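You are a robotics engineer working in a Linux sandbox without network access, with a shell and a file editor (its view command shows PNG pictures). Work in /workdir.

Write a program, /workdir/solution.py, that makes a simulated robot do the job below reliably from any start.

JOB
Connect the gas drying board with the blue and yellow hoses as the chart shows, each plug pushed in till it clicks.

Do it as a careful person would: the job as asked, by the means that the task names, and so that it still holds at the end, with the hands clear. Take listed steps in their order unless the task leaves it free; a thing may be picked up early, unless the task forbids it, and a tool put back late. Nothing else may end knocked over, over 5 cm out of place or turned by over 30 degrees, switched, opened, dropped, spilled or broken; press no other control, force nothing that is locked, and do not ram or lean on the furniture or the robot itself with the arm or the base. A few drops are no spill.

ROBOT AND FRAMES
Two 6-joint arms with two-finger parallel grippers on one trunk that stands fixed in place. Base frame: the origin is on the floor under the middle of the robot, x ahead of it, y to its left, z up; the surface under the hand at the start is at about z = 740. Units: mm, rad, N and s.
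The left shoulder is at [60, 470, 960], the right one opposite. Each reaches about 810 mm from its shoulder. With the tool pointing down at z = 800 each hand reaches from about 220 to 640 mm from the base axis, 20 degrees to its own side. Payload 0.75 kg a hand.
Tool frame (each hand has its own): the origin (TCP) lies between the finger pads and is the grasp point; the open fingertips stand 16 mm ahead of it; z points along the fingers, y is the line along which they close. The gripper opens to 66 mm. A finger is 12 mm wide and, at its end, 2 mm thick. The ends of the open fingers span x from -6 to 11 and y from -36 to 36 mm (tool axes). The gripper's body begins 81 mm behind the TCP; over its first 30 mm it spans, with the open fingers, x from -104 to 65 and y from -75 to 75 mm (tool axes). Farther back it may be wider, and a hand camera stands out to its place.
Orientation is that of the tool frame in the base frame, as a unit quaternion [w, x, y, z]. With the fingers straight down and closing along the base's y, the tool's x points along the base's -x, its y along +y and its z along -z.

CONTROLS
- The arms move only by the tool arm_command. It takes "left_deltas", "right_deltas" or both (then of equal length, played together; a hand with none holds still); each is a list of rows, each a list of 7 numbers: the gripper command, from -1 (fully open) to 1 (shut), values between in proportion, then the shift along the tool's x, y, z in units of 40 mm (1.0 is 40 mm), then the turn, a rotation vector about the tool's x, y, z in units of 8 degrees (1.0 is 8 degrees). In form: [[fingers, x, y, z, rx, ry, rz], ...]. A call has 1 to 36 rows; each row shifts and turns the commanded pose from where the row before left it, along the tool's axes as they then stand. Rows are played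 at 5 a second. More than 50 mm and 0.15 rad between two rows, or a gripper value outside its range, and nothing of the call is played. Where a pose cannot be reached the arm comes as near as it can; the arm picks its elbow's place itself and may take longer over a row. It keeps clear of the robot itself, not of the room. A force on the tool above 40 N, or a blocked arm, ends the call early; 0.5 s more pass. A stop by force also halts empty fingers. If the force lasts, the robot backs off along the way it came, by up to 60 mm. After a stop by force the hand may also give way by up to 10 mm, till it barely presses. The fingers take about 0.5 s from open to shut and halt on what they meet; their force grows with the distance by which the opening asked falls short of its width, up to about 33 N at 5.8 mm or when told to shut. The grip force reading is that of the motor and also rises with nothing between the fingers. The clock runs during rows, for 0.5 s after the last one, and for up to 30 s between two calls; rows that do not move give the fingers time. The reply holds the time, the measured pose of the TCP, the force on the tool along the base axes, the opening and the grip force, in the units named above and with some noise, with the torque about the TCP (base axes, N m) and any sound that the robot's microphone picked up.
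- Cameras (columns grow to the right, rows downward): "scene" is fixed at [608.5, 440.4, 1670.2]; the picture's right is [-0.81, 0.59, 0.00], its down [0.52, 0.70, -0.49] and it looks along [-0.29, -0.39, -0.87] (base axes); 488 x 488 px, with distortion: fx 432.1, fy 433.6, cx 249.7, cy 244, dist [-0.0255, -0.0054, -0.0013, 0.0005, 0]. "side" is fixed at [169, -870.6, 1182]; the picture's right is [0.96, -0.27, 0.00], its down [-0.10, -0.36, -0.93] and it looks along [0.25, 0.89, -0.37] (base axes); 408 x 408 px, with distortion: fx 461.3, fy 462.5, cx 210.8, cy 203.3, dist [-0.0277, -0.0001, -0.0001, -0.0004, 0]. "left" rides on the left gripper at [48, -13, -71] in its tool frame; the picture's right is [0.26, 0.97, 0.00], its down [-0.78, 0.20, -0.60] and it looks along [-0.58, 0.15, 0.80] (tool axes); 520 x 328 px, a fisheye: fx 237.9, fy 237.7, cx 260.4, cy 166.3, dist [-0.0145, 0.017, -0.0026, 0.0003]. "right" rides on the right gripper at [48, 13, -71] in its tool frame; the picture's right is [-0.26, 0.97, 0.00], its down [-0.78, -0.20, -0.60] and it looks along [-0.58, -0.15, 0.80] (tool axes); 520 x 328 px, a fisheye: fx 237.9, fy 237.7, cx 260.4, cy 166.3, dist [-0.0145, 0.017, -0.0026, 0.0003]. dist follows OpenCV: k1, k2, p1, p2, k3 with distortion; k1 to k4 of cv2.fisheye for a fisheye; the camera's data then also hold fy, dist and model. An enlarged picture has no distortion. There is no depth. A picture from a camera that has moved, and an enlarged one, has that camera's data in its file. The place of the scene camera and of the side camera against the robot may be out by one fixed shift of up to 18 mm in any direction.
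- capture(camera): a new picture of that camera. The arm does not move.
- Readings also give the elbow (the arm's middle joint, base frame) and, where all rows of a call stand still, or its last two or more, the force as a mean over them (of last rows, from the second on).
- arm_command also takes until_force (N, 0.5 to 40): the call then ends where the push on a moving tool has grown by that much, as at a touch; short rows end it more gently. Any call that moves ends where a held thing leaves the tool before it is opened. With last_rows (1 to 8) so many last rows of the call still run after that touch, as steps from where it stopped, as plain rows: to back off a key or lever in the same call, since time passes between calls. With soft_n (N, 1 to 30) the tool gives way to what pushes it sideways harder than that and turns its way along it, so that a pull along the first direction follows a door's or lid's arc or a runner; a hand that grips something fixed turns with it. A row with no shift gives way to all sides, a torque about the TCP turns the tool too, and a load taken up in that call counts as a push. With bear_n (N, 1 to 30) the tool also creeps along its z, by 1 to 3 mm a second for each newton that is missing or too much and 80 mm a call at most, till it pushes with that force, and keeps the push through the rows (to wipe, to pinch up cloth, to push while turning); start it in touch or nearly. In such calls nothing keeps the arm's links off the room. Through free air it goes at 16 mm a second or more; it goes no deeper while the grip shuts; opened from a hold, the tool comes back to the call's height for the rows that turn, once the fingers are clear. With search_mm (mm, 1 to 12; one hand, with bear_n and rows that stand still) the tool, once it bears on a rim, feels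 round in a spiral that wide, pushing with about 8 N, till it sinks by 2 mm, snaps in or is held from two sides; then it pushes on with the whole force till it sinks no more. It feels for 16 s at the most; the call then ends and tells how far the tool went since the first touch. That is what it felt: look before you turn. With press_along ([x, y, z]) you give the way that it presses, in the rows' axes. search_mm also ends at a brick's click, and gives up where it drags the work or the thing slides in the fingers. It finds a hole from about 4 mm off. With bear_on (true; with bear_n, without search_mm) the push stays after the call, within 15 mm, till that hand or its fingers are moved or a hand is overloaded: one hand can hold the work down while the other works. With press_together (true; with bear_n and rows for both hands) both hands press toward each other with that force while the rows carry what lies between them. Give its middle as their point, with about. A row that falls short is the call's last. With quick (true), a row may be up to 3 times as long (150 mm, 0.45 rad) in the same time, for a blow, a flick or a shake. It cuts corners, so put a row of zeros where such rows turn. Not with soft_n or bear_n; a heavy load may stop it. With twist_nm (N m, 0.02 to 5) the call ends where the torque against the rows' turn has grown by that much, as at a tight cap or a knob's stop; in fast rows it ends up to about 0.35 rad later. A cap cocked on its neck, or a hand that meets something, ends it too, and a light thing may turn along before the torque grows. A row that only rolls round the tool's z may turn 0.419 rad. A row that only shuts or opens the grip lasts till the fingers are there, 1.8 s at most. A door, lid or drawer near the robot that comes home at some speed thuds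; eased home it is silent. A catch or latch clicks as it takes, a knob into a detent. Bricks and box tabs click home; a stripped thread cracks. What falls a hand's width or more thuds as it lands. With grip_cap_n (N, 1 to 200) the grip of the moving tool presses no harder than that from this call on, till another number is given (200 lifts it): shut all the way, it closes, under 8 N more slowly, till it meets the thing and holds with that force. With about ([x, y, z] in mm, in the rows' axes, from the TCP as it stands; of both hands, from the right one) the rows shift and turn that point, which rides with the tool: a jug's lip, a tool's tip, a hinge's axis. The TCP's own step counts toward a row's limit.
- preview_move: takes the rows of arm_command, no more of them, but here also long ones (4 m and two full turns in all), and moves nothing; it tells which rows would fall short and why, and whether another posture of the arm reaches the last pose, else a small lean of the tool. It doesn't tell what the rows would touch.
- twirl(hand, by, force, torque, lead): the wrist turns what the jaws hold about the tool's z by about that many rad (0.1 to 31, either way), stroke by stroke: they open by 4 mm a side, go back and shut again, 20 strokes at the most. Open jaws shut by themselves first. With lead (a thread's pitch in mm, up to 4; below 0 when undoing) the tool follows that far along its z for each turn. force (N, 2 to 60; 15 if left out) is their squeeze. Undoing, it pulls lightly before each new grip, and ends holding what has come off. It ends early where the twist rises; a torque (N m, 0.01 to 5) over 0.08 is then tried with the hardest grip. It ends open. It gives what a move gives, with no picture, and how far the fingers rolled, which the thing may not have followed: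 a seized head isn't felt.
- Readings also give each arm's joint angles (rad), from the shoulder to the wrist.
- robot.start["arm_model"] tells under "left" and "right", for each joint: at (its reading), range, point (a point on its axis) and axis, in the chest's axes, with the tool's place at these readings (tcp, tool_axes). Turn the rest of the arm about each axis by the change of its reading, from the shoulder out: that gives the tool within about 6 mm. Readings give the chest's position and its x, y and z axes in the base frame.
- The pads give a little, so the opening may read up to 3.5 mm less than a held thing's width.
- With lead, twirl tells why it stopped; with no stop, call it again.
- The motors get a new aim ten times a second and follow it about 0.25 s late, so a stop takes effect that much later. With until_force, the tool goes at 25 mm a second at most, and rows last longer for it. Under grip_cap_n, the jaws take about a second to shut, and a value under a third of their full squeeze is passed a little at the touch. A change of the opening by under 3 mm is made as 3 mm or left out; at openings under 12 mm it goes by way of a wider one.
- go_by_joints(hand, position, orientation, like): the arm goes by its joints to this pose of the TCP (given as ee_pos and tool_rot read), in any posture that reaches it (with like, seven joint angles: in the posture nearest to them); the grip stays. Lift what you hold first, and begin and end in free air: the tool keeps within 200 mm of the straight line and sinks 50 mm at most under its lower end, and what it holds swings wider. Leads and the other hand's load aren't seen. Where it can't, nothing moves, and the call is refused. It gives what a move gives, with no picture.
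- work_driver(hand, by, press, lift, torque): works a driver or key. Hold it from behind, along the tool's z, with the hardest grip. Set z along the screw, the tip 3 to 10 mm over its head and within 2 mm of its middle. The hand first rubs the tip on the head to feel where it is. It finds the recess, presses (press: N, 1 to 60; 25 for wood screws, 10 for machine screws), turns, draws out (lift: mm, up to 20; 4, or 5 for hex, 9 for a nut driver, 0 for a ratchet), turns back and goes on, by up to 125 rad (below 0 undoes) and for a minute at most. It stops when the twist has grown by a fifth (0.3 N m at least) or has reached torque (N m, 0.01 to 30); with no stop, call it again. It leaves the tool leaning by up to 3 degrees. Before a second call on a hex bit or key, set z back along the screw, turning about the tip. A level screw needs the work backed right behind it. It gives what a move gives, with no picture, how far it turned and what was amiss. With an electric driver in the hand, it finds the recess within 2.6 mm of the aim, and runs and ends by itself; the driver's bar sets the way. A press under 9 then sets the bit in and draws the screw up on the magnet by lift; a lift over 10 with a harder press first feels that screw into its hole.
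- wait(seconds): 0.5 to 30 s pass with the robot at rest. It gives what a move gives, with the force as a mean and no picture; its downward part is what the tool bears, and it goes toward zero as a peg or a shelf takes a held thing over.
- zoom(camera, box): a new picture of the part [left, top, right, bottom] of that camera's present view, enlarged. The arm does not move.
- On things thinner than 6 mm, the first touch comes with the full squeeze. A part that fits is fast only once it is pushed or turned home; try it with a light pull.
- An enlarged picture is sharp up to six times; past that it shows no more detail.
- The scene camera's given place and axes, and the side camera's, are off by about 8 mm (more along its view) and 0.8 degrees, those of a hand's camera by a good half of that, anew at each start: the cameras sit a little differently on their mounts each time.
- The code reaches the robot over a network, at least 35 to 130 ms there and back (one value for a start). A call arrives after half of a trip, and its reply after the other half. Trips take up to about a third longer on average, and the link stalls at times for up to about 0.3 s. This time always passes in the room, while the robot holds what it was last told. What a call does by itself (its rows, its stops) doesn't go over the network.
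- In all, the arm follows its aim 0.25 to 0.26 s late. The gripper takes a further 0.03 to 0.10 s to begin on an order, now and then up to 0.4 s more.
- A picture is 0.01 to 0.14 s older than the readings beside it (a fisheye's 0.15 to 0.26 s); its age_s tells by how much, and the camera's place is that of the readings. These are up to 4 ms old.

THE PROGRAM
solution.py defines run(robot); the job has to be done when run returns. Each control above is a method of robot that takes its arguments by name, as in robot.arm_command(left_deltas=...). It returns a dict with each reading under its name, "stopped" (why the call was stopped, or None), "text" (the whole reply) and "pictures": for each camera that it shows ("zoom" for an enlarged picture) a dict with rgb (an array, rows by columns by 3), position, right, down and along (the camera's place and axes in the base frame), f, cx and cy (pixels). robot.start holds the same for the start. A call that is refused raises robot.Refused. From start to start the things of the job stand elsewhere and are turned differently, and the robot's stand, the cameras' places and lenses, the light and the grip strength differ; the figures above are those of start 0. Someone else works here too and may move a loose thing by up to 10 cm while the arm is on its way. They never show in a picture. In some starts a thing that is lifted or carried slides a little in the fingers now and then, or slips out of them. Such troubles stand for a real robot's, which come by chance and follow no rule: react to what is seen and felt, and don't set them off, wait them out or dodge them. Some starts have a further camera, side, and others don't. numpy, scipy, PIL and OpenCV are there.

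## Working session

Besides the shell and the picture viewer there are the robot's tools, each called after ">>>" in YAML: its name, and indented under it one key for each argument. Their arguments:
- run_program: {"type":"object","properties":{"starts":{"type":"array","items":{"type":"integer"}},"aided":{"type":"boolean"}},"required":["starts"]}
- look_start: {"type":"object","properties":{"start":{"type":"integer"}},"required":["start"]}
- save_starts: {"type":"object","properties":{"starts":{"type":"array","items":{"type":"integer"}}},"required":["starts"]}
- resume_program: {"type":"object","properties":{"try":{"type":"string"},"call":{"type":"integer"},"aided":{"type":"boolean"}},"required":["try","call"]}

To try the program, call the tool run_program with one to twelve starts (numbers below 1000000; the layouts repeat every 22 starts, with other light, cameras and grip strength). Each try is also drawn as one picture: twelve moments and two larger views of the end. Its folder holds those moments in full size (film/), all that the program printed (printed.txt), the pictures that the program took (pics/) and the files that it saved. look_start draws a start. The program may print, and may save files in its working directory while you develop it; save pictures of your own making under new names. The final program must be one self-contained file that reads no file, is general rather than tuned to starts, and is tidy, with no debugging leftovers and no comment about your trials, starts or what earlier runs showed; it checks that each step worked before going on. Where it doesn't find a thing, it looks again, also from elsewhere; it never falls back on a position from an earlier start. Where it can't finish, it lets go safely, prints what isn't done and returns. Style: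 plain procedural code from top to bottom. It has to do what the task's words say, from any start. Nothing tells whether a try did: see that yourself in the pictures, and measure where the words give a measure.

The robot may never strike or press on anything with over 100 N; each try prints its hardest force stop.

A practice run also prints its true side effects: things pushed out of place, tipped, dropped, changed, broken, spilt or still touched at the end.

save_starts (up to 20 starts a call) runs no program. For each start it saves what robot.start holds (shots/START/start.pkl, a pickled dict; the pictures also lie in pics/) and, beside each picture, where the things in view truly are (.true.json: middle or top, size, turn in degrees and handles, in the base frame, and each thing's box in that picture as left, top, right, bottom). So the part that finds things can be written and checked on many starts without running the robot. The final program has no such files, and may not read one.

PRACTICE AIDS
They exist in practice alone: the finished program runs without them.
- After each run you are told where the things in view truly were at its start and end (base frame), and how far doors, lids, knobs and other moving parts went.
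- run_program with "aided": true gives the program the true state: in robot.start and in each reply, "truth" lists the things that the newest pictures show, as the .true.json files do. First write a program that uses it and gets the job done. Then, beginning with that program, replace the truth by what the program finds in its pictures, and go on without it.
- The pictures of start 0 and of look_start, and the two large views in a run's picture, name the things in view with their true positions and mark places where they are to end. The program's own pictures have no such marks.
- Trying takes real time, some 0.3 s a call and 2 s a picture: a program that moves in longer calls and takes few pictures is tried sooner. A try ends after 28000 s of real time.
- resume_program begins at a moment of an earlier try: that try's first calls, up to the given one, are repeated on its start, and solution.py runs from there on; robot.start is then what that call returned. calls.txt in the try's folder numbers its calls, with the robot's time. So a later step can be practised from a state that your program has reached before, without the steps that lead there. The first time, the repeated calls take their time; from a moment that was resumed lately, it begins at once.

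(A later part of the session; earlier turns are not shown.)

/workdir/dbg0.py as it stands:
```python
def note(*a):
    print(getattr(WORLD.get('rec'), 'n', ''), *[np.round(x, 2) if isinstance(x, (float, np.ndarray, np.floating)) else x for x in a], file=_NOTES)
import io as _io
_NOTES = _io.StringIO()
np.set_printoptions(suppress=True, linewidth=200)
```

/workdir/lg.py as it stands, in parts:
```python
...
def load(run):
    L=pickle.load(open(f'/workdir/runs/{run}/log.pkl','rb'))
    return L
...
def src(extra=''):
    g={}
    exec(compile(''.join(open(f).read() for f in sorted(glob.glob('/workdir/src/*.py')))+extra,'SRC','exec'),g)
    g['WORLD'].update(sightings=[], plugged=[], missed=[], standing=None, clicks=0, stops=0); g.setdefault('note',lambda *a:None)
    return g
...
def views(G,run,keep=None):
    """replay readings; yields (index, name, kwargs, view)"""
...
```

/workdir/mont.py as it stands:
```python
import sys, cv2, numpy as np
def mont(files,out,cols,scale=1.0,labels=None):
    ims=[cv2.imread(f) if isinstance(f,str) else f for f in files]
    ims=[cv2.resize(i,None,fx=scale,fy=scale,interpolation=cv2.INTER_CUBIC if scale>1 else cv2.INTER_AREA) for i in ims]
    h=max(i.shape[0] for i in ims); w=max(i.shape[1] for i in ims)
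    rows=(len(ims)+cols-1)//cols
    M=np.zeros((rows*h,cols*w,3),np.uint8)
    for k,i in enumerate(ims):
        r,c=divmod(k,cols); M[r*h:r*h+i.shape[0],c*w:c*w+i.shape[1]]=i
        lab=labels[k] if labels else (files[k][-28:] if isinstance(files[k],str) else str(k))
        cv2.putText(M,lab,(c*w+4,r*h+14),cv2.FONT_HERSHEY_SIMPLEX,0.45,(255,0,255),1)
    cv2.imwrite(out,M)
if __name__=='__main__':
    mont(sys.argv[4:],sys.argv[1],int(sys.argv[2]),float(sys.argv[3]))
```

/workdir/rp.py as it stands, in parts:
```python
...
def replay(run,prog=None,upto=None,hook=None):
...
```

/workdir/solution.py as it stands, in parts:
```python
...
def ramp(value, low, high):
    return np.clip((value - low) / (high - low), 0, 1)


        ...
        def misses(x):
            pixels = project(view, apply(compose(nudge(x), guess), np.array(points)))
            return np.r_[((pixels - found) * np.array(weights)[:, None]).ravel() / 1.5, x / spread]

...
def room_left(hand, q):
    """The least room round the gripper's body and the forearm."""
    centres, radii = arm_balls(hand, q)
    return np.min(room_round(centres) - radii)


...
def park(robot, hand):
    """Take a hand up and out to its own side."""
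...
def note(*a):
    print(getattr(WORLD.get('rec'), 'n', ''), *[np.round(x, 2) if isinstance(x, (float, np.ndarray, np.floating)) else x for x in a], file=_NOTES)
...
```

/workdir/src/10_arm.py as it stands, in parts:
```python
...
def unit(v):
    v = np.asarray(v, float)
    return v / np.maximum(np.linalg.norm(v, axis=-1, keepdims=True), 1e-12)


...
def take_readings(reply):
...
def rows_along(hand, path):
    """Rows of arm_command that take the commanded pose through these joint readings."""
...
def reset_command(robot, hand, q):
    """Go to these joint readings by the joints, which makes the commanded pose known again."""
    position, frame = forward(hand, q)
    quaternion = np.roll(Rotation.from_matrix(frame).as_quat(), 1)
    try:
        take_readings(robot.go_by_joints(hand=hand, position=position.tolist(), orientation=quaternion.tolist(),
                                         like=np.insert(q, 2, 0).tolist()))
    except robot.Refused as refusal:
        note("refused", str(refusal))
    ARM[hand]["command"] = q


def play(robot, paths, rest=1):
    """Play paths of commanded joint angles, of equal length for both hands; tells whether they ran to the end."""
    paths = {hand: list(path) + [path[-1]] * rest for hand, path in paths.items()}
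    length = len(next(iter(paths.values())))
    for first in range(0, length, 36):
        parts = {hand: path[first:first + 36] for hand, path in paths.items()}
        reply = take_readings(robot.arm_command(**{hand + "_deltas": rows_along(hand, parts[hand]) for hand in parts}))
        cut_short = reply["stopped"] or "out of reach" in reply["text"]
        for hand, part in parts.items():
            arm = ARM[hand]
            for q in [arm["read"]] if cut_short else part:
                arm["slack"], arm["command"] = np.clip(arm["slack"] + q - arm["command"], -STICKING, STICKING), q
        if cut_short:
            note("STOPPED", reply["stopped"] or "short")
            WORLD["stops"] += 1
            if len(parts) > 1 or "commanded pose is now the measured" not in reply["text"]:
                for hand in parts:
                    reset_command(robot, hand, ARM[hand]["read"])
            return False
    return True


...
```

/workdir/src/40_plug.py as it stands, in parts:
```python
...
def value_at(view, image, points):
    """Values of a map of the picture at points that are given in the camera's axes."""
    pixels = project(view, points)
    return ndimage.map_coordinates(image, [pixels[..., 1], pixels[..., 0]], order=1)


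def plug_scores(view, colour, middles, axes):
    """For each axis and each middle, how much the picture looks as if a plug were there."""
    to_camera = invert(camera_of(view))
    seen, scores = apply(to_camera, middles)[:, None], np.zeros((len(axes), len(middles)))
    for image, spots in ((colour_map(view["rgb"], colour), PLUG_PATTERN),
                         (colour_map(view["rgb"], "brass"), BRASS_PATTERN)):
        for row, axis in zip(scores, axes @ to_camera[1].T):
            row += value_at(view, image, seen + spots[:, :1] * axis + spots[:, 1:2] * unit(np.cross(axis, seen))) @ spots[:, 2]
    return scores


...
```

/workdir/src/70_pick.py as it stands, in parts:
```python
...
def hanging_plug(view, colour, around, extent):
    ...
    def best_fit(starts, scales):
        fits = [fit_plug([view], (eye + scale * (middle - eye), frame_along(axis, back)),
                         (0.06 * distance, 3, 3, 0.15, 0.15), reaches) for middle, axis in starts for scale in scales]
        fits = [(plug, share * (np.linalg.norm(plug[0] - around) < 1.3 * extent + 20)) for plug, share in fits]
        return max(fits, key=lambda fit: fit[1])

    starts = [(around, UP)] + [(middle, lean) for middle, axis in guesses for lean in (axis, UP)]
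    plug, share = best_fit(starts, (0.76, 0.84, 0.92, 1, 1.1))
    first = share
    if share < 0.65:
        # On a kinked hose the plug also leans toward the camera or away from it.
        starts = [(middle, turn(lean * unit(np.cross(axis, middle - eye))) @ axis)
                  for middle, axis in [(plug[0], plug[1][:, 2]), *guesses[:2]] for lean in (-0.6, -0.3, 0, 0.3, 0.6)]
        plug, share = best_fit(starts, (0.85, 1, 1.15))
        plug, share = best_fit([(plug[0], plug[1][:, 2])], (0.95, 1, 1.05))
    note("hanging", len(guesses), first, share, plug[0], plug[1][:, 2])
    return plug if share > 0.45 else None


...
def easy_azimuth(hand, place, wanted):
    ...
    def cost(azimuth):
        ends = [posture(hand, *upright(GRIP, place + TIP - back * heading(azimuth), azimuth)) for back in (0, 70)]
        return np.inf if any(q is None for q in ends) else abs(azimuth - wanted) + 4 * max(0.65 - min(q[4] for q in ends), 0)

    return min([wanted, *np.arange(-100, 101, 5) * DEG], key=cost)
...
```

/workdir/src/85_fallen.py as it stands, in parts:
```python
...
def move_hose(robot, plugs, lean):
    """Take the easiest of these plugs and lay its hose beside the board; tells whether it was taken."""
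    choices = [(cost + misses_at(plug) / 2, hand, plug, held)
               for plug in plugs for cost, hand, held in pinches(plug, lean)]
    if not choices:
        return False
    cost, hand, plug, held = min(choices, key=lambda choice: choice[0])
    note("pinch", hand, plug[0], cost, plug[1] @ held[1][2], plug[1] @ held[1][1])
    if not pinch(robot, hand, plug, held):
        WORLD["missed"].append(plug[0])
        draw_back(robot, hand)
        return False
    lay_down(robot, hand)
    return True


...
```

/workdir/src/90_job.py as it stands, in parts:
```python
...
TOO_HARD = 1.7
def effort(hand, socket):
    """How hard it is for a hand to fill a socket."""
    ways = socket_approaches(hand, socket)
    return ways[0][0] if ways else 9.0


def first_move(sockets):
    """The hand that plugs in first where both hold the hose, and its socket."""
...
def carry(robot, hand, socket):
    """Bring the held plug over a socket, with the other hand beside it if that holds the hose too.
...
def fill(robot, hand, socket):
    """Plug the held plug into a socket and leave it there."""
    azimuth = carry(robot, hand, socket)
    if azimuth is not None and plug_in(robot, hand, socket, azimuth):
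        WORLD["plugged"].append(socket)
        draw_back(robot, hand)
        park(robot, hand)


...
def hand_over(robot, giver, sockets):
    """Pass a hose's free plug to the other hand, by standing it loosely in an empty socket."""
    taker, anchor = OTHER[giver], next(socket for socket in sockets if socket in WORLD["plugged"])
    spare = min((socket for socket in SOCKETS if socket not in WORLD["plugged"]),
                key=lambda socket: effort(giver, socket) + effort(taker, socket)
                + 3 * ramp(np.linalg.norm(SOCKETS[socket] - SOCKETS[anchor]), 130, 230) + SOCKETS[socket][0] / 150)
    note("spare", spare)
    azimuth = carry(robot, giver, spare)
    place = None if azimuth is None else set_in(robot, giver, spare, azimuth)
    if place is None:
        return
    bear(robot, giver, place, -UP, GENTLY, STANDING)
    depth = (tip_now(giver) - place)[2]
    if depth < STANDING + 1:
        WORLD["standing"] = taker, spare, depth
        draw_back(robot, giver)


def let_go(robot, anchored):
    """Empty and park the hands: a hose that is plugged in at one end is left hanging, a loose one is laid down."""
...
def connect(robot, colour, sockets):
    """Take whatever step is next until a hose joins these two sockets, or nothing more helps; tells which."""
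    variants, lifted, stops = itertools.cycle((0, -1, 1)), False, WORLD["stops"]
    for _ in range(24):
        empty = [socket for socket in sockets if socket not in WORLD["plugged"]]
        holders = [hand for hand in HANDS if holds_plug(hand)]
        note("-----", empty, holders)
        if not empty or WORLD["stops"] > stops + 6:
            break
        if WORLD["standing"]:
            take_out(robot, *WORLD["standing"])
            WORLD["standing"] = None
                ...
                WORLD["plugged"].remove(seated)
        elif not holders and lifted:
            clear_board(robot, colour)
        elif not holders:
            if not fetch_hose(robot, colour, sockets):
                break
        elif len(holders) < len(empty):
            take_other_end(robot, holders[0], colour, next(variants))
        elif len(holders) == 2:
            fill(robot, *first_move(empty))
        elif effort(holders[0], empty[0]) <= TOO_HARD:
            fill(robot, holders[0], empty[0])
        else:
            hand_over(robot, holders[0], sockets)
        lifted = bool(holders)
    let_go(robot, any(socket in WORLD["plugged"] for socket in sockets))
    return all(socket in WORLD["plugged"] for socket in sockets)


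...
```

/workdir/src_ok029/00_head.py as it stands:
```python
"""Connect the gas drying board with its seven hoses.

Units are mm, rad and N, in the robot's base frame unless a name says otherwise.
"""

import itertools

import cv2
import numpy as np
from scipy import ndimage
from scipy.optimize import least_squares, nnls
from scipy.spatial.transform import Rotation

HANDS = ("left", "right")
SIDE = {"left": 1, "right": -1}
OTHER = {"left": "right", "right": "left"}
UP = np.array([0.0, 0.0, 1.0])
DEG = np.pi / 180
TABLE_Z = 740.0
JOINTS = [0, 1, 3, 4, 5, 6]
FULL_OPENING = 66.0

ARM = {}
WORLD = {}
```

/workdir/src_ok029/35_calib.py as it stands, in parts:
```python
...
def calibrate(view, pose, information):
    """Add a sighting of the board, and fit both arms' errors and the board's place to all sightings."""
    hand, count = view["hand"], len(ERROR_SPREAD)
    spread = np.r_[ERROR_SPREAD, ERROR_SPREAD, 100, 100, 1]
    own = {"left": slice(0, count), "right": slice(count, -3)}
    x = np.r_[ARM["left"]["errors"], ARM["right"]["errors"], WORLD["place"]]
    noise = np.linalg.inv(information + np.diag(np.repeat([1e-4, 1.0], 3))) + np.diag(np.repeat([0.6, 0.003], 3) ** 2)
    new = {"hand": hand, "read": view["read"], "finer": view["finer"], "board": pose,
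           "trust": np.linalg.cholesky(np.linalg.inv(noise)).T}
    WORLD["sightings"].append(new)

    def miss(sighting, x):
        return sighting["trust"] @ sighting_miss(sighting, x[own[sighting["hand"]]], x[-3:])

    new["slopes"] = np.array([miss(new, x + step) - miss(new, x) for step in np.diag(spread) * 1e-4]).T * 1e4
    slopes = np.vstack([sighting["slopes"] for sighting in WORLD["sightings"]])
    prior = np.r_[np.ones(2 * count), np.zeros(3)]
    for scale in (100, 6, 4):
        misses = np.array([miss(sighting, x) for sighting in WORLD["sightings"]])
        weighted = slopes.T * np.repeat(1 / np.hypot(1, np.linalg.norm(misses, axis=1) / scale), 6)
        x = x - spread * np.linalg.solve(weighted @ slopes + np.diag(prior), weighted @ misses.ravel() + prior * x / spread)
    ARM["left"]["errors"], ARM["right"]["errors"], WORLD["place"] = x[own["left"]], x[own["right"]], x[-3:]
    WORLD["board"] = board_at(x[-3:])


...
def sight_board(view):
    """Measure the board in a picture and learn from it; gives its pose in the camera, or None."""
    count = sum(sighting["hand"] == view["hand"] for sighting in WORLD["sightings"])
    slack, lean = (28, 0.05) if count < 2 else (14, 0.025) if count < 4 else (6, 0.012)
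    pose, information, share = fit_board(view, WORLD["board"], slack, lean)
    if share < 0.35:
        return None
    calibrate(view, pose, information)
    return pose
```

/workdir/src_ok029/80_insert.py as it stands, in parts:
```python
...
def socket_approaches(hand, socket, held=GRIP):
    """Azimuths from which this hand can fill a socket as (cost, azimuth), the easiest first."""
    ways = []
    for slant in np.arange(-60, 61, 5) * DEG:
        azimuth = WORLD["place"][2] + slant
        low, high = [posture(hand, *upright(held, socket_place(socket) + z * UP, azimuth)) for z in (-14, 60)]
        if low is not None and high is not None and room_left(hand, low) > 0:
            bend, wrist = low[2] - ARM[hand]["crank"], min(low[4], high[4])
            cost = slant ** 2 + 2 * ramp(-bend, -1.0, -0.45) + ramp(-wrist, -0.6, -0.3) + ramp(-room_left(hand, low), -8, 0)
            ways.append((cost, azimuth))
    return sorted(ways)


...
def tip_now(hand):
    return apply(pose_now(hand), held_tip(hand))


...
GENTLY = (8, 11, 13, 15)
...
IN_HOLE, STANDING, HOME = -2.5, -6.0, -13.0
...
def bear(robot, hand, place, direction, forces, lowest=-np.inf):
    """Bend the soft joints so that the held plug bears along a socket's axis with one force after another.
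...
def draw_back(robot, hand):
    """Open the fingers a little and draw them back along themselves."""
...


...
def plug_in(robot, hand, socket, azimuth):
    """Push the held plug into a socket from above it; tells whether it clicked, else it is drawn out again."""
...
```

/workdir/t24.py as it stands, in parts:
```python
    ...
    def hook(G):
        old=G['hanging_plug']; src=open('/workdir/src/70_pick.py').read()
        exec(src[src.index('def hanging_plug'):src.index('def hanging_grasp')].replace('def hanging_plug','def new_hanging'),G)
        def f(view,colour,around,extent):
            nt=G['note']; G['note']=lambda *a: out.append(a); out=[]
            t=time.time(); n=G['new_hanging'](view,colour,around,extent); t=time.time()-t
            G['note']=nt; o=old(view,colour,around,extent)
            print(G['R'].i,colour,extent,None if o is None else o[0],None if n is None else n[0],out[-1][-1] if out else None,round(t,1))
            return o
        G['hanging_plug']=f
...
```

```bash
cd /workdir && ls runs | tail -8 && cat sm2.py && cat rp.py | head -60 && awk '$1>=960 && $1<=1013' runs/033_start9/notes.txt | cut -c1-160 | uniq | head -50
```

```text
031_start15
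031_start9
032_start13
032_start15
032_start9
033_start13
033_start15
033_start9
"""sm2.py run... : one line per run; only the hoses with something unusual"""
import sys,re,subprocess,glob
runs=[r[5:] for a in sys.argv[1:] for r in sorted(glob.glob('runs/'+a+'*'))]
for run in runs:
    out=subprocess.run(['python','sm.py',run],capture_output=True,text=True).stdout.split('\n')
    txt='\n'.join(out); ck=re.findall(r'click(\d+w?)',txt)
    print(out[0],len(ck),'clicks',' '.join(ck))
    for l in out[1:]:
        n=l.count('|')-2*l.count('spare')+l.count('spare')*0
        if l and (n not in(5,) or re.search('<<|NOCLICK|UNSEEN|slid|closed',l)): print('    ',l[:400])
"""replay a run through a program; hook(G) may patch; returns G"""
import lg, numpy as np
np.set_printoptions(precision=2,suppress=True,linewidth=200)
def replay(run,prog=None,upto=None,hook=None):
    if prog is None:
        G={}; s=open(f'/workdir/runs/{run}/solution.py').read(); s=s[:s.index('# ---- dev only')]; exec(compile(s,'SOL','exec'),G)
    else: G=lg.src(open(prog).read()+open('/workdir/dbg0.py').read() if prog else open('/workdir/dbg0.py').read())
    R=lg.Replay(run,upto); G['R']=R
    class N:
        n=property(lambda s:R.i)
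    G['WORLD']['rec']=N()
    if hook: hook(G)
    try: G['run'](R)
    except lg.End as e: print(e)
    return G
962 socket FILTER IN True
965 closed right 12.3
966 held right 0.57 0.44 [-1.66 -0.72  0.24] [ 0.   -0.01 -0.  ]
967 bear 8 [-1.72 -8.19 -4.76] [  2.54  -0.44 -12.21] 0
968 bear 13 [ -0.98   0.52 -13.21] [  3.    -0.58 -11.33] 0
969 bear 18 [ -0.82   2.78 -17.85] [ 2.93 -0.52 -9.4 ] 0
970 wiggle 18 [ 2.62 10.58 -6.84] [15.87  0.96  5.74] 0
971 out [15.43  1.23  5.78]
971 ----- ['SIEVE OUT', 'FILTER IN'] ['right']
978 hanging 1 0.51 0.74 [361.18 -69.17 992.54] [ 0.64 -0.39  0.66]
980 hanging 1 0.4 0.78 [354.69 -65.98 994.31] [ 0.67 -0.39  0.63]
982 hanging 2 0.43 0.75 [354.9  -66.44 993.78] [ 0.67 -0.4   0.63]
985 closed left 12.6
986 held left 0.76 0.46 [-0.04  0.57  1.38] [ 0.01 -0.44  0.  ]
986 ----- ['SIEVE OUT', 'FILTER IN'] ['left', 'right']
989 socket FILTER IN True
989 held left 0.69 0.55 [-0.31  0.66  1.26] [ 0.01 -0.45  0.  ]
989 tip [-1.88 -2.23 15.6 ]
997 steer 1.7 [-0.93 -1.42  9.54]
998 socket FILTER IN True
998 held left 0.71 0.61 [-0.23  0.73  1.28] [ 0.   -0.45  0.  ]
998 tip [-1.18 -1.49  9.45]
1000 STOPPED short
1001 refused it found no way there; nothing moved
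1001 blocked [-0.3  2.2  2.4]
1001 steer inf [-1.17 -1.58  9.25]
1001 ----- ['SIEVE OUT', 'FILTER IN'] ['left', 'right']
1004 socket FILTER IN True
1004 held left 0.71 0.56 [-0.39  0.69  1.14] [ 0.   -0.45  0.  ]
1004 tip [ 0.33 -3.75 18.06]
1007 STOPPED short
1008 refused it found no way there; nothing moved
1008 blocked [-0.5  4.7  5.1]
1008 steer inf [ 0.56 -1.89 11.14]
1009 socket FILTER IN True
1009 held left 0.69 0.58 [-0.37  0.69  1.14] [ 0.   -0.45 -0.  ]
1009 tip [ 0.54 -1.68 11.08]
1010 STOPPED short
1011 refused it found no way there; nothing moved
1011 blocked [-0.8  5.4  5.2]
1011 steer inf [ 0.54 -1.79 11.08]
1011 ----- ['SIEVE OUT', 'FILTER IN'] ['left', 'right']
1013 STOPPED short
```

```bash
cd /workdir && awk '$1>=745 && $1<=790' runs/033_start15/notes.txt | cut -c1-160 | uniq | head -40; echo; awk '$1>=850 && $1<=890' runs/033_start13/notes.txt | cut -c1-160 | uniq | head -40
```

```text
745 ----- ['SIEVE OUT'] []
748 socket FILTER IN True
751 closed right 12.2
752 held right 0.56 0.52 [-0.52 -0.57 -0.29] [-0.    0.02 -0.  ]
753 bear 8 [-2.74 -3.66 -3.47] [  1.15   0.5  -12.66] 0
754 bear 13 [ -0.41   0.13 -12.95] [  0.95   0.38 -12.36] 0
755 bear 18 [ -1.18   2.53 -15.65] [  1.33   0.76 -10.49] 0
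756 wiggle 18 [ 6.18 12.57 -8.02] [16.21 -0.88  7.88] 0
757 out [14.55 -1.45  6.46]
757 ----- ['SIEVE OUT', 'FILTER IN'] ['right']
764 hanging 1 0.39 0.83 [ 427.59  -73.45 1021.64] [ 0.58 -0.53  0.62]
766 hanging 1 0.37 0.82 [ 435.89  -78.17 1022.47] [ 0.54 -0.53  0.66]
768 hanging 1 0.39 0.65 [ 435.11  -78.06 1022.71] [ 0.6  -0.53  0.6 ]
771 closed left 12.5
772 held left 0.25 0.26 [0. 0. 0.] [0. 0. 0.]
772 ----- ['SIEVE OUT', 'FILTER IN'] ['left', 'right']
775 socket FILTER IN True
775 held left 0.34 0.27 [0. 0. 0.] [0. 0. 0.]
775 ----- ['SIEVE OUT', 'FILTER IN'] ['left', 'right']
778 socket FILTER IN True
778 held left 0.45 0.24 [-7.12 -0.38  0.86] [-0.   -0.57 -0.  ]
778 tip [-4.55 -1.08 27.17]
779 fresh start [26.24 25.64 -5.54] 34.36
781 steer 0.88 [-0.59 -0.66  8.95]
782 socket FILTER IN True
782 held left 0.7 0.45 [-3.2  -0.05  1.52] [-0.01 -0.81 -0.  ]
782 tip [-11.61   1.23   7.66]
783 fresh start [ 8.21 -1.97 -3.73] 1.04
783 blocked [-3.1  7.9  6.2]
783 steer inf [-8.21  1.97  6.23]
783 ----- ['SIEVE OUT', 'FILTER IN'] ['left', 'right']
785 STOPPED short

850 bear 8 [-3.61  3.52 -5.29] [ -0.35   0.14 -12.25] 0
851 bear 13 [  1.37  -1.34 -13.25] [ -0.59   0.03 -11.76] 0
852 bear 18 [  2.8   -4.17 -18.47] [ -0.34  -0.22 -11.26] 0
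853 wiggle 18 [-3.02  5.29 -0.25] [11.92 -2.7  17.03] 0
854 out [11.56 -2.43 16.6 ]
854 ----- ['AIR B', 'CARBON IN'] ['left']
857 hanging 2 0.71 0.71 [357.27 106.87 986.27] [0.07 0.3  0.95]
859 hanging 3 0.81 0.81 [357.14 106.93 986.1 ] [0.12 0.37 0.92]
861 hanging 1 0.82 0.82 [357.03 106.81 986.3 ] [0.12 0.37 0.92]
864 closed right 12.6
865 held right 0.68 0.58 [-1.33 -0.62 -1.24] [-0.01 -0.02 -0.  ]
865 ----- ['AIR B', 'CARBON IN'] ['left', 'right']
868 socket CARBON IN True
868 held left 0.53 0.46 [ 1.71 -0.42  0.51] [-0.   -0.02 -0.  ]
868 tip [ 0.06 -0.79 14.07]
871 steer 0.24 [-0.13 -0.2   7.21]
872 socket CARBON IN True
872 held left 0.59 0.47 [ 1.83 -0.35  0.5 ] [-0.   -0.02 -0.  ]
872 tip [-0.11 -0.29  7.18]
874 steer 0.36 [-0.33 -0.15  1.17]
875 sunk [ 0.31 -0.41 -3.04] [-2.57  3.5   7.52]
876 bear 8 [-1.13 -0.12  7.14] [ 0.37 -0.38 -3.14] 0
877 bear 13 [ 1.99 -1.59  9.35] [-0.38 -0.01 -6.24] 0
878 bear 18 [-1.71  2.08 18.84] [-0.13  0.2  -7.78] 0
879 wiggle 18 [ 3.18  1.59 14.95] [ -0.33   0.44 -12.68] 1
883 ----- ['AIR B'] ['right']
883 spare AIR B
883 ----- ['AIR B'] ['right']
883 spare AIR B
883 ----- ['AIR B'] ['right']
883 spare AIR B
883 ----- ['AIR B'] ['right']
883 spare AIR B
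883 ----- ['AIR B'] ['right']
883 spare AIR B
883 ----- ['AIR B'] ['right']
883 spare AIR B
883 ----- ['AIR B'] ['right']
883 spare AIR B
883 ----- ['AIR B'] ['right']
```

```bash
cd /workdir && ls shots | tr '\n' ' ' && ls shots/$(ls shots | head -1) shots/$(ls shots | head -1)/pics && cat lg.py && grep -l "effort\|first_move" t*.py && python - <<'E'
import glob,re
for f in sorted(glob.glob('runs/02[6-9]*/notes.txt')):
    st=[l.split(' ',1)[1].strip() for l in open(f) if '-----' in l or '=====' in l]
    rep=[];n=1
    for a,b in zip(st,st[1:]):
        if a==b:n+=1
        else:
            if n>1: rep.append((n,a[6:]))
            n=1
    print(f[5:-10],rep)
E
```

```text
0 1 10 11 12 13 14 15 16 17 18 19 2 20 21 22 23 24 25 26 27 28 29 3 30 31 32 33 34 35 36 37 38 39 4 5 6 7 8 9 shots/0:
pics
start.pkl

shots/0/pics:
000_left.json
000_left.png
000_left.true.json
000_right.json
000_right.png
000_right.true.json
000_scene.json
000_scene.png
000_scene.true.json
000_side.json
000_side.png
000_side.true.json
import pickle, cv2, numpy as np, glob
def load(run):
    L=pickle.load(open(f'/workdir/runs/{run}/log.pkl','rb'))
    return L
def dec(reply):
    r=dict(reply); r['pictures']={c:dict(p,rgb=cv2.imdecode(np.frombuffer(p['rgb'],np.uint8),1)) for c,p in reply.get('pictures',{}).items()}
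    return r
def src(extra=''):
    g={}
    exec(compile(''.join(open(f).read() for f in sorted(glob.glob('/workdir/src/*.py')))+extra,'SRC','exec'),g)
    g['WORLD'].update(sightings=[], plugged=[], missed=[], standing=None, clicks=0, stops=0); g.setdefault('note',lambda *a:None)
    return g
class Fake:
    def __init__(s,start): s.start=start
def views(G,run,keep=None):
    """replay readings; yields (index, name, kwargs, view)"""
    L=load(run); G['read_arms'](Fake(dec(L[0][2]))); out=[]
    for i,(n,k,r) in enumerate(L):
        if isinstance(r,tuple): continue
        G['take_readings'](r)
        if n in('capture','zoom') and k['camera'] in('left','right') and (keep is None or i in keep):
            p=list(dec(r)['pictures'].values())[0]
            v=G['make_view'](k['camera'],p); v['i']=i; v['width']=G['ARM'][k['camera']]['width']; out.append(v)
    return out
def draw(G,view,edges=None,scale=2,col=(0,255,0),im=None,gamma=1):
    if im is None:
        im=(255*(view['rgb']/255)**gamma).astype(np.uint8)[:,:,::-1]
        im=cv2.resize(im,None,fx=scale,fy=scale,interpolation=cv2.INTER_CUBIC)
    if edges is not None and len(edges):
        px=G['project'](view,edges[:,:3])
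        for p,z in zip((px+0.5)*scale-0.5,edges[:,2]):
            if z>10 and abs(p).max()<1e4: cv2.circle(im,(int(p[0]*16),int(p[1]*16)),14,col,-1,cv2.LINE_AA,4)
    return im
class End(Exception): pass
class Replay:
    class Refused(Exception): pass
    def __init__(s,run,upto=None): s.L=load(run); s.start=dec(s.L[0][2]); s.i=0; s.upto=upto or len(s.L)-1
    def __getattr__(s,n):
        def f(**k):
            if s.i>=s.upto: raise End('end of log')
            s.i+=1; m,kk,r=s.L[s.i]
            if m!=n: raise End(f'call {s.i}: log has {m}, program asks {n}')
            if isinstance(r,tuple): raise s.Refused(r[1])
            return dec(r)
        return f
```

```bash
cd /workdir && python - <<'E'
import glob,re,json
for f in sorted(glob.glob('runs/02[6-9]*/notes.txt')):
    st=[l.split(' ',1)[1].strip() for l in open(f) if '-----' in l or '=====' in l]
    rep=[];n=1
    for a,b in zip(st,st[1:]):
        if a==b:n+=1
        else:
            if n>1: rep.append((n,a[6:]))
            n=1
    print(f[5:-10],rep, sum('spare' in l for l in open(f)))
for s in (0,22,1,23):
    t=json.load(open(f'shots/{s}/pics/000_scene.true.json'))
    t=t if isinstance(t,list) else t.get('things',t)
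    print(s,str([x for x in t if 'board' in str(x.get('name',''))][:1])[:300])
E
```

```text
026_start1 [] 0
026_start17 [(2, "['AIR A'] ['right']"), (2, "['SIEVE OUT', 'FILTER IN'] ['left', 'right']")] 3
026_start19 [(2, "['AIR B', 'CARBON IN'] []"), (2, "['AIR B'] ['left']")] 2
026_start2 [(2, "['CARBON OUT', 'OUTLET CELL'] ['left', 'right']"), (3, "['OUTLET CELL'] ['right']")] 0
026_start20 [] 0
026_start7 [(2, "['SILICA IN'] ['left']")] 2
027_start44 [] 0
027_start47 [(2, "['SIEVE OUT'] ['right']")] 0
027_start52 [(2, "['SILICA OUT'] ['left']"), (3, "['SILICA IN'] ['left']"), (2, "['AIR A'] ['left']")] 2
027_start53 [] 0
027_start57 [(2, "['SILICA OUT'] ['left']"), (2, "['AIR B'] ['right']"), (2, "['METER OUT', 'SILICA IN'] ['left', 'right']"), (3, "['SILICA IN'] ['right']"), (2, "['SILICA IN'] ['left']"), (2, "['AIR A', 'METER IN'] ['left', 'right']"), (2, "['FILTER OUT', 'OUTLET OVEN'] ['left', 'right']"), (2, "['OUTLET OVEN'] ['right']")] 6
027_start59 [(5, "['SILICA IN'] ['left']"), (3, "['FILTER OUT', 'OUTLET OVEN'] ['left', 'right']")] 0
028_start59 [] 0
029_start48 [(2, "['SIEVE OUT', 'FILTER IN'] ['left', 'right']")] 0
029_start49 [] 0
029_start50 [] 0
029_start54 [(2, "['AIR A', 'METER IN'] ['left', 'right']")] 0
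029_start55 [] 0
029_start58 [] 0
029_start60 [] 0
029_start62 [(2, "['SIEVE OUT'] ['right']")] 0
029_start65 [(2, "['SILICA OUT'] ['left']"), (2, "['SILICA IN'] ['right']"), (2, "['AIR A'] ['left']")] 4
0 []
22 []
1 []
23 []
```

```bash
cd /workdir && tail -22 runs/033_start13/notes.txt | cut -c1-170; cat runs/033_start13/printed.txt | head; python - <<'E'
import json
t=json.load(open('/workdir/shots/0/pics/000_scene.true.json'))
print(str(t)[:900])
E
```

```text
883 ----- ['AIR B'] ['right']
883 spare AIR B
883 ----- ['AIR B'] ['right']
883 spare AIR B
883 ----- ['AIR B'] ['right']
883 spare AIR B
883 ----- ['AIR B'] ['right']
883 spare AIR B
883 ----- ['AIR B'] ['right']
883 spare AIR B
888 seat left [-2.04  0.64  4.49  0.   -0.    0.  ] 0.98
890 seat left [-1.99  0.56  4.62 -0.   -0.    0.  ] 0.98
893 seat right [ 1.36  2.05  0.74 -0.    0.   -0.  ] 0.95
896 seat left [-1.98  0.59  4.46 -0.   -0.    0.  ] 1.0
898 seat left [-2.05  0.55  4.37 -0.   -0.    0.  ] 0.95
900 seat left [-2.03  0.54  4.56 -0.   -0.    0.  ] 0.97
902 seat left [-1.97  0.72  4.4   0.   -0.    0.01] 0.98
904 seat left [-2.01  0.55  4.44 -0.   -0.    0.  ] 0.95
906 seat left [-2.    0.59  4.4  -0.   -0.    0.  ] 0.98
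908 seat left [-1.92  0.55  4.47 -0.   -0.    0.  ] 0.97
910 seat left [-1.99  0.55  4.44 -0.   -0.    0.  ] 0.94
912 seat left [-1.95  0.61  4.47 -0.   -0.    0.  ] 0.99
The board was not found.
Not done: the yellow hose from AIR B to CARBON IN.
{'time_s': 0.0, 'things': [{'name': 'blue gas hose', 'centre': [354.0, 364.0, 743.0], 'corners': [[382.0, 418.0, 742.0], [353.0, 425.0, 742.0], [319.0, 297.0, 747.0], [358.0, 288.0, 747.0]], 'top_z': 747.0, 'box': [302, 332, 347, 398]}, {'name': 'blue hose plug', 'centre': [314.0, 275.0, 747.0], 'size': [14.0, 14.0, 49.0], 'yaw': 163.0, 'tilt': 90, 'foot_top_z': [740.0, 754.0], 'box': [308, 313, 321, 332]}, {'name': 'blue hose plug', 'centre': [353.0, 266.0, 747.0], 'size': [14.0, 14.0, 49.0], 'yaw': -8.0, 'tilt': 90, 'foot_top_z': [740.0, 754.0], 'box': [292, 319, 304, 340]}, {'name': 'blue gas hose', 'centre': [346.0, -362.0, 743.0], 'corners': [[370.0, -419.0, 742.0], [355.0, -287.0, 747.0], [315.0, -293.0, 747.0], [340.0, -423.0, 742.0]], 'top_z': 747.0, 'box': [139, 138, 179, 170]}, {'name': 'blue hose plug', 'centre': [312.0, -270.0, 747.0], 'size': [14.0, 14.0, 49.0], 'yaw': 12.0,
```

```bash
cd /workdir && cat pics.py | head -30; python pics.py v/a.png 3 0.9 033_start13:888,890,893,896,898,900 && echo ok
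```

```text
"""pics.py out cols scale run:call run:call ... (call numbers)"""
import sys,lg,cv2,numpy as np
from mont import mont
ims=[];lab=[];C={}
for a in sys.argv[4:]:
    run,calls=a.split(':')
    L=C.setdefault(run,None) or lg.load(run); C[run]=L
    for c in calls.split(','):
        c=int(c)
        while not (isinstance(L[c][2],dict) and L[c][2]['pictures']): c+=1
        rgb=list(lg.dec(L[c][2])['pictures'].values())[0]['rgb']
        ims.append((255*(rgb[:,:,::-1]/255.)**0.75).astype(np.uint8)); lab.append(f'{run[4:]}:{c}')
mont(ims,sys.argv[1],int(sys.argv[2]),float(sys.argv[3]),lab)
ok
```

View /workdir/v/a.png

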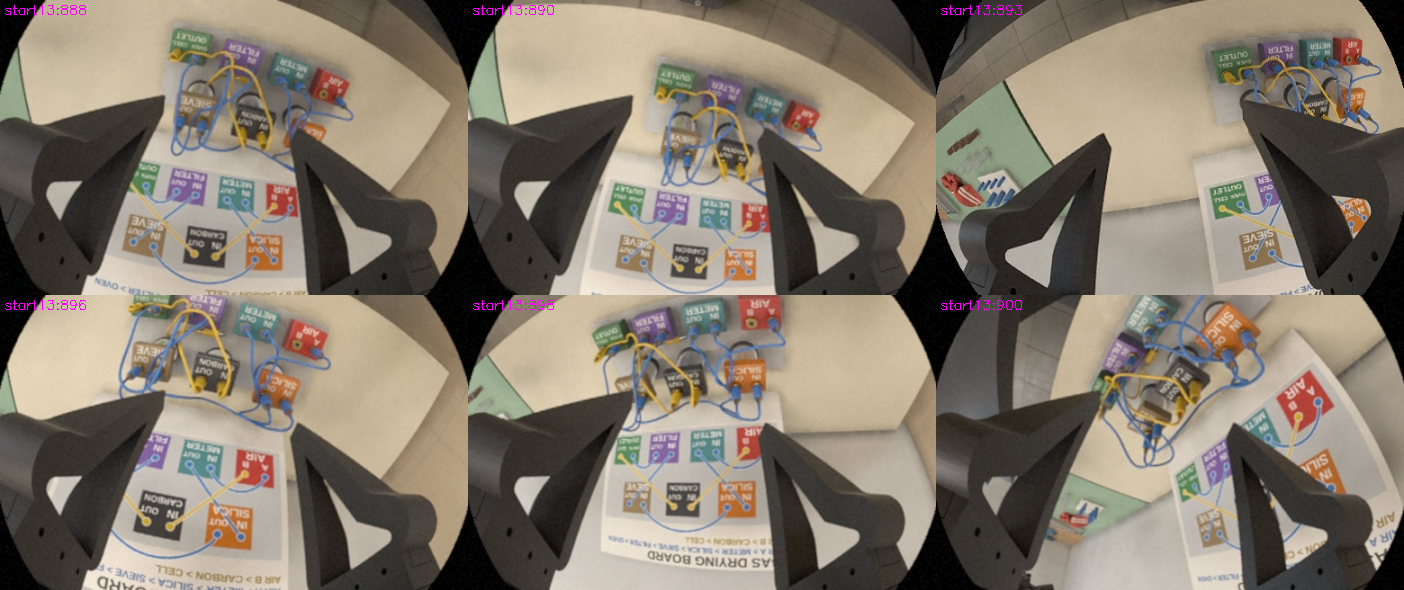

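```bash
cd /workdir && cat > t45.py <<'E'
import lg,numpy as np,json
np.set_printoptions(precision=2,suppress=True,linewidth=200)
G=lg.src()
run='033_start13'
L=lg.load(run)
idx=[i for i,(n,k,r) in enumerate(L) if n=='capture' and k['camera'] in('left','right')]
V=lg.views(G,run,set(idx[:1]+[888,890,893,896]))
first=None
for v in V:
    G['seat_camera'](v)
    gs=G['board_guesses'](v)
    if first is None: first=gs[0]
    for tag,g in [('known',first)]+[('guess',g) for g in gs]:
        pose,info,share=G['fit_board'](v,g,28,0.05)
        b=G['compose'](G['camera_of'](v),pose)
        print(v['i'],tag,g[0],round(G['azimuth_of'](g[1][:,0]),2),'->',b[0],round(G['azimuth_of'](b[1][:,0]),2),round(share,2))
E
python t45.py
```

```text
5 known [427. 129. 740.] 0.05 -> [429.11 130.11 739.42] 0.06 0.8
5 guess [427. 129. 740.] 0.05 -> [429.11 130.11 739.42] 0.06 0.8
5 guess [712.  96. 740.] -0.02 -> [678.83  93.37 766.24] 0.01 0.17
888 known [427. 129. 740.] 0.05 -> [410.16 142.28 739.87] -0.04 0.33
888 guess [406. 141. 740.] -0.09 -> [410.19 142.21 740.47] -0.05 0.32
888 guess [709.  96. 740.] -0.02 -> [681.88  93.62 760.7 ] -0.02 0.24
890 known [427. 129. 740.] 0.05 -> [416.   139.77 739.29] -0.02 0.32
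890 guess [409. 138. 740.] -0.09 -> [412.7  139.61 740.32] -0.06 0.29
890 guess [718.  99. 740.] 0.02 -> [679.67  93.85 773.6 ] 0.0 0.25
893 known [427. 129. 740.] 0.05 -> [409.18 122.53 727.74] -0.02 0.31
893 guess [397. 105. 740.] -0.05 -> [407.96 120.98 729.68] -0.04 0.34
896 known [427. 129. 740.] 0.05 -> [412.7  143.14 746.5 ] 0.03 0.23
896 guess [409. 153. 740.] -0.05 -> [404.12 145.68 739.5 ] -0.05 0.4
896 guess [712.  99. 740.] -0.02 -> [679.   110.81 782.23] -0.07 0.14
```

```bash
cd /workdir && cat runs/02[6-9]*/notes.txt | grep -c "socket .* True"; grep "socket .* False" runs/02[6-9]*/notes.txt | cut -c6-80; cat > t46.py <<'E'
import rp,numpy as np,sys
out=[]
def hook(G):
    fb=G['fit_board']
    def f(view,board,slack,lean):
        r=fb(view,board,slack,lean); out.append((G['R'].i,len(G['WORLD']['plugged']),round(r[2],2))); return r
    G['fit_board']=f; G['note']=lambda *a:None; G['snap']=lambda r:[r.capture(camera='scene')] if 'scene' in r.start['pictures'] else 0
rp.replay(sys.argv[1],hook=hook)
from itertools import groupby
for k,g in groupby(out,key=lambda x:x[1]): print(k,[x[2] for x in g])
E
timeout 500 python t46.py 029_start55
```

```text
737
026_start19/notes.txt:276 socket AIR B False
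026_start19/notes.txt:434 socket AIR A False
026_start20/notes.txt:425 socket SIEVE OUT False
027_start59/notes.txt:372 socket SILICA IN False
029_start58/notes.txt:141 socket OUTLET CELL False
0 [0.75, 0.84, 0.86, 0.68, 0.69, 0.8, 0.96, 0.79, 0.83, 0.67, 0.67, 0.77, 0.93, 0.8, 0.82]
1 [0.83, 0.83]
2 [0.74, 0.75]
3 [0.79, 0.8]
4 [0.68, 0.63]
5 [0.73, 0.71]
6 [0.66, 0.71]
7 [0.63, 0.66]
8 [0.62, 0.63]
9 [0.66, 0.64]
10 [0.6, 0.57]
11 [0.67, 0.61]
12 [0.66, 0.62]
13 [0.58, 0.57]
14 [0.44, 0.42, 0.45, 0.43]
```

```bash
cd /workdir && cp -r src src_ctx6 && python - <<'E'
import re
def sub(f,a,b):
    s=open('src/'+f).read(); assert s.count(a)==1,(f,a,s.count(a)); open('src/'+f,'w').write(s.replace(a,b))
sub('10_arm.py','''        reply = take_readings(robot.arm_command(**{hand + "_deltas": rows_along(hand, parts[hand]) for hand in parts}))
''','''        try:
            reply = robot.arm_command(**{hand + "_deltas": rows_along(hand, part) for hand, part in parts.items()})
        except robot.Refused:
            note("REFUSED")
            return False
        take_readings(reply)
''')
sub('10_arm.py','''    try:
        take_readings(robot.go_by_joints(hand=hand, position=position.tolist(), orientation=quaternion.tolist(),
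                                         like=np.insert(q, 2, 0).tolist()))
    except robot.Refused as refusal:
        note("refused", str(refusal))
''','''    with contextlib.suppress(robot.Refused):
        take_readings(robot.go_by_joints(hand=hand, position=position.tolist(), orientation=quaternion.tolist(),
                                         like=np.insert(q, 2, 0).tolist()))
''')
sub('00_head.py','import itertools\n','import contextlib\nimport itertools\n')
sub('35_calib.py','''    if share < 0.35:
        return None
''','''    # Each plug, with its hose, hides some of the outline.
    if share < 0.35 - 0.005 * len(WORLD["plugged"]):
        return None
''')
sub('35_calib.py','''        x = x - spread * np.linalg.solve(weighted @ slopes + np.diag(prior), weighted @ misses.ravel() + prior * x / spread)
''','''        gradient = weighted @ misses.ravel() + prior * x / spread
        x = x - spread * np.linalg.solve(weighted @ slopes + np.diag(prior), gradient)
''')
sub('40_plug.py','''            row += value_at(view, image, seen + spots[:, :1] * axis + spots[:, 1:2] * unit(np.cross(axis, seen))) @ spots[:, 2]
''','''            points = seen + spots[:, :1] * axis + spots[:, 1:2] * unit(np.cross(axis, seen))
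            row += value_at(view, image, points) @ spots[:, 2]
''')
sub('70_pick.py','    first = share\n','')
sub('70_pick.py','len(guesses), first, share','len(guesses), 0, share')
sub('70_pick.py','''        return np.inf if any(q is None for q in ends) else abs(azimuth - wanted) + 4 * max(0.65 - min(q[4] for q in ends), 0)
''','''        if any(q is None for q in ends):
            return np.inf
        return abs(azimuth - wanted) + 4 * max(0.65 - min(q[4] for q in ends), 0)
''')
sub('80_insert.py','''            cost = slant ** 2 + 2 * ramp(-bend, -1.0, -0.45) + ramp(-wrist, -0.6, -0.3) + ramp(-room_left(hand, low), -8, 0)
            ways.append((cost, azimuth))
''','''            cost = slant ** 2 + 2 * ramp(-bend, -1.0, -0.45) + ramp(-wrist, -0.6, -0.3)
            ways.append((cost + ramp(-room_left(hand, low), -8, 0), azimuth))
''')
sub('85_fallen.py','cost, hand, plug, held = min(choices','_, hand, plug, held = min(choices')
sub('85_fallen.py','plug[0], cost, plug[1]','plug[0], _, plug[1]')
sub('90_job.py','''    """Plug the held plug into a socket and leave it there."""
    azimuth = carry(robot, hand, socket)
    if azimuth is not None and plug_in(robot, hand, socket, azimuth):
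        WORLD["plugged"].append(socket)
        draw_back(robot, hand)
        park(robot, hand)
''','''    """Plug the held plug into a socket and leave it there; tells whether it clicked."""
    azimuth = carry(robot, hand, socket)
    if azimuth is None or not plug_in(robot, hand, socket, azimuth):
        return False
    WORLD["plugged"].append(socket)
    draw_back(robot, hand)
    park(robot, hand)
    return True
''')
sub('90_job.py','''    """Pass a hose's free plug to the other hand, by standing it loosely in an empty socket."""''',
 '''    """Stand a hose's free plug loosely in an empty socket, for the other hand to take; tells whether it stands."""''')
sub('90_job.py','''    if place is None:
        return
    bear(robot, giver, place, -UP, GENTLY, STANDING)
    depth = (tip_now(giver) - place)[2]
    if depth < STANDING + 1:
        WORLD["standing"] = taker, spare, depth
        draw_back(robot, giver)
''','''    if place is None:
        return False
    bear(robot, giver, place, -UP, GENTLY, STANDING)
    depth = (tip_now(giver) - place)[2]
    if depth > STANDING + 1:
        return False
    WORLD["standing"] = taker, spare, depth
    draw_back(robot, giver)
    return True
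''')
sub('90_job.py','''    variants, lifted, stops = itertools.cycle((0, -1, 1)), False, WORLD["stops"]
    for _ in range(24):''','''    variants, lifted, failures, stops = itertools.cycle((0, -1, 1)), False, 0, WORLD["stops"]
    for _ in range(30):''')
sub('90_job.py','''        elif len(holders) == 2:
            fill(robot, *first_move(empty))
        elif effort(holders[0], empty[0]) <= TOO_HARD:
            fill(robot, holders[0], empty[0])
        else:
            hand_over(robot, holders[0], sockets)
''','''        else:
            hand, socket = first_move(empty) if len(holders) == 2 else (holders[0], empty[0])
            in_reach = len(holders) == 2 or effort(hand, socket) <= TOO_HARD
            worked = fill(robot, hand, socket) if in_reach else hand_over(robot, hand, sockets)
            failures = 0 if worked else failures + 1
            if failures == 5:
                # The plug may sit badly in the fingers, so it is let go and taken afresh.
                draw_back(robot, hand)
                failures = 0
''')
E
cat > final.py <<'E'
"""build the tidy solution.py from src/"""
import glob,re,ast
parts=[open(f).read().strip('\n') for f in sorted(glob.glob('/workdir/src/*.py'))]
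s='\n\n\n'.join(parts)+'\n'
s='\n'.join(l for l in s.split('\n') if not re.match(r'\s*(note|snap)\(.*\)\s*$',l))
tree=ast.parse(s)
assert not re.search(r'\b(note|snap)\(',s)
for i,l in enumerate(s.split('\n'),1):
    if len(l)>120: print('long',i,len(l),l[:60])
names=[n.name for n in tree.body if isinstance(n,ast.FunctionDef)]+[t.id for n in tree.body if isinstance(n,ast.Assign) for x in n.targets for t in ast.walk(x) if isinstance(t,ast.Name)]
loads={n.id for n in ast.walk(tree) if isinstance(n,ast.Name) and isinstance(n.ctx,ast.Load)}
print('unused',[n for n in names if n not in loads],'dups',{n for n in names if names.count(n)>1})
for f in ast.walk(tree):
    if isinstance(f,ast.FunctionDef):
        st={n.id for n in ast.walk(f) if isinstance(n,ast.Name) and isinstance(n.ctx,ast.Store)}|{a.arg for a in f.args.args}
        ld={n.id for n in ast.walk(f) if isinstance(n,ast.Name) and isinstance(n.ctx,ast.Load)}
        if st-ld-{'_'}: print('unused in',f.name,st-ld-{'_'})
        sh=st&set(names)
        if sh: print('shadows',f.name,sh)
open('/workdir/solution.py','w').write(s); print(s.count('\n'),'lines')
E
python final.py
```

```text
unused ['angle_between', 'in_grip', 'run'] dups set()
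shadows arm_angles {'reach'}
unused in between {'frame'}
shadows line_up {'stroke'}
shadows find_edges {'reach'}
shadows fit_outline {'reach'}
shadows best_shift {'reach'}
unused in board_outline {'view'}
shadows match_modules {'reach'}
unused in plug_outline {'view'}
unused in plug_scores {'row'}
shadows bear {'follow'}
1790 lines
```

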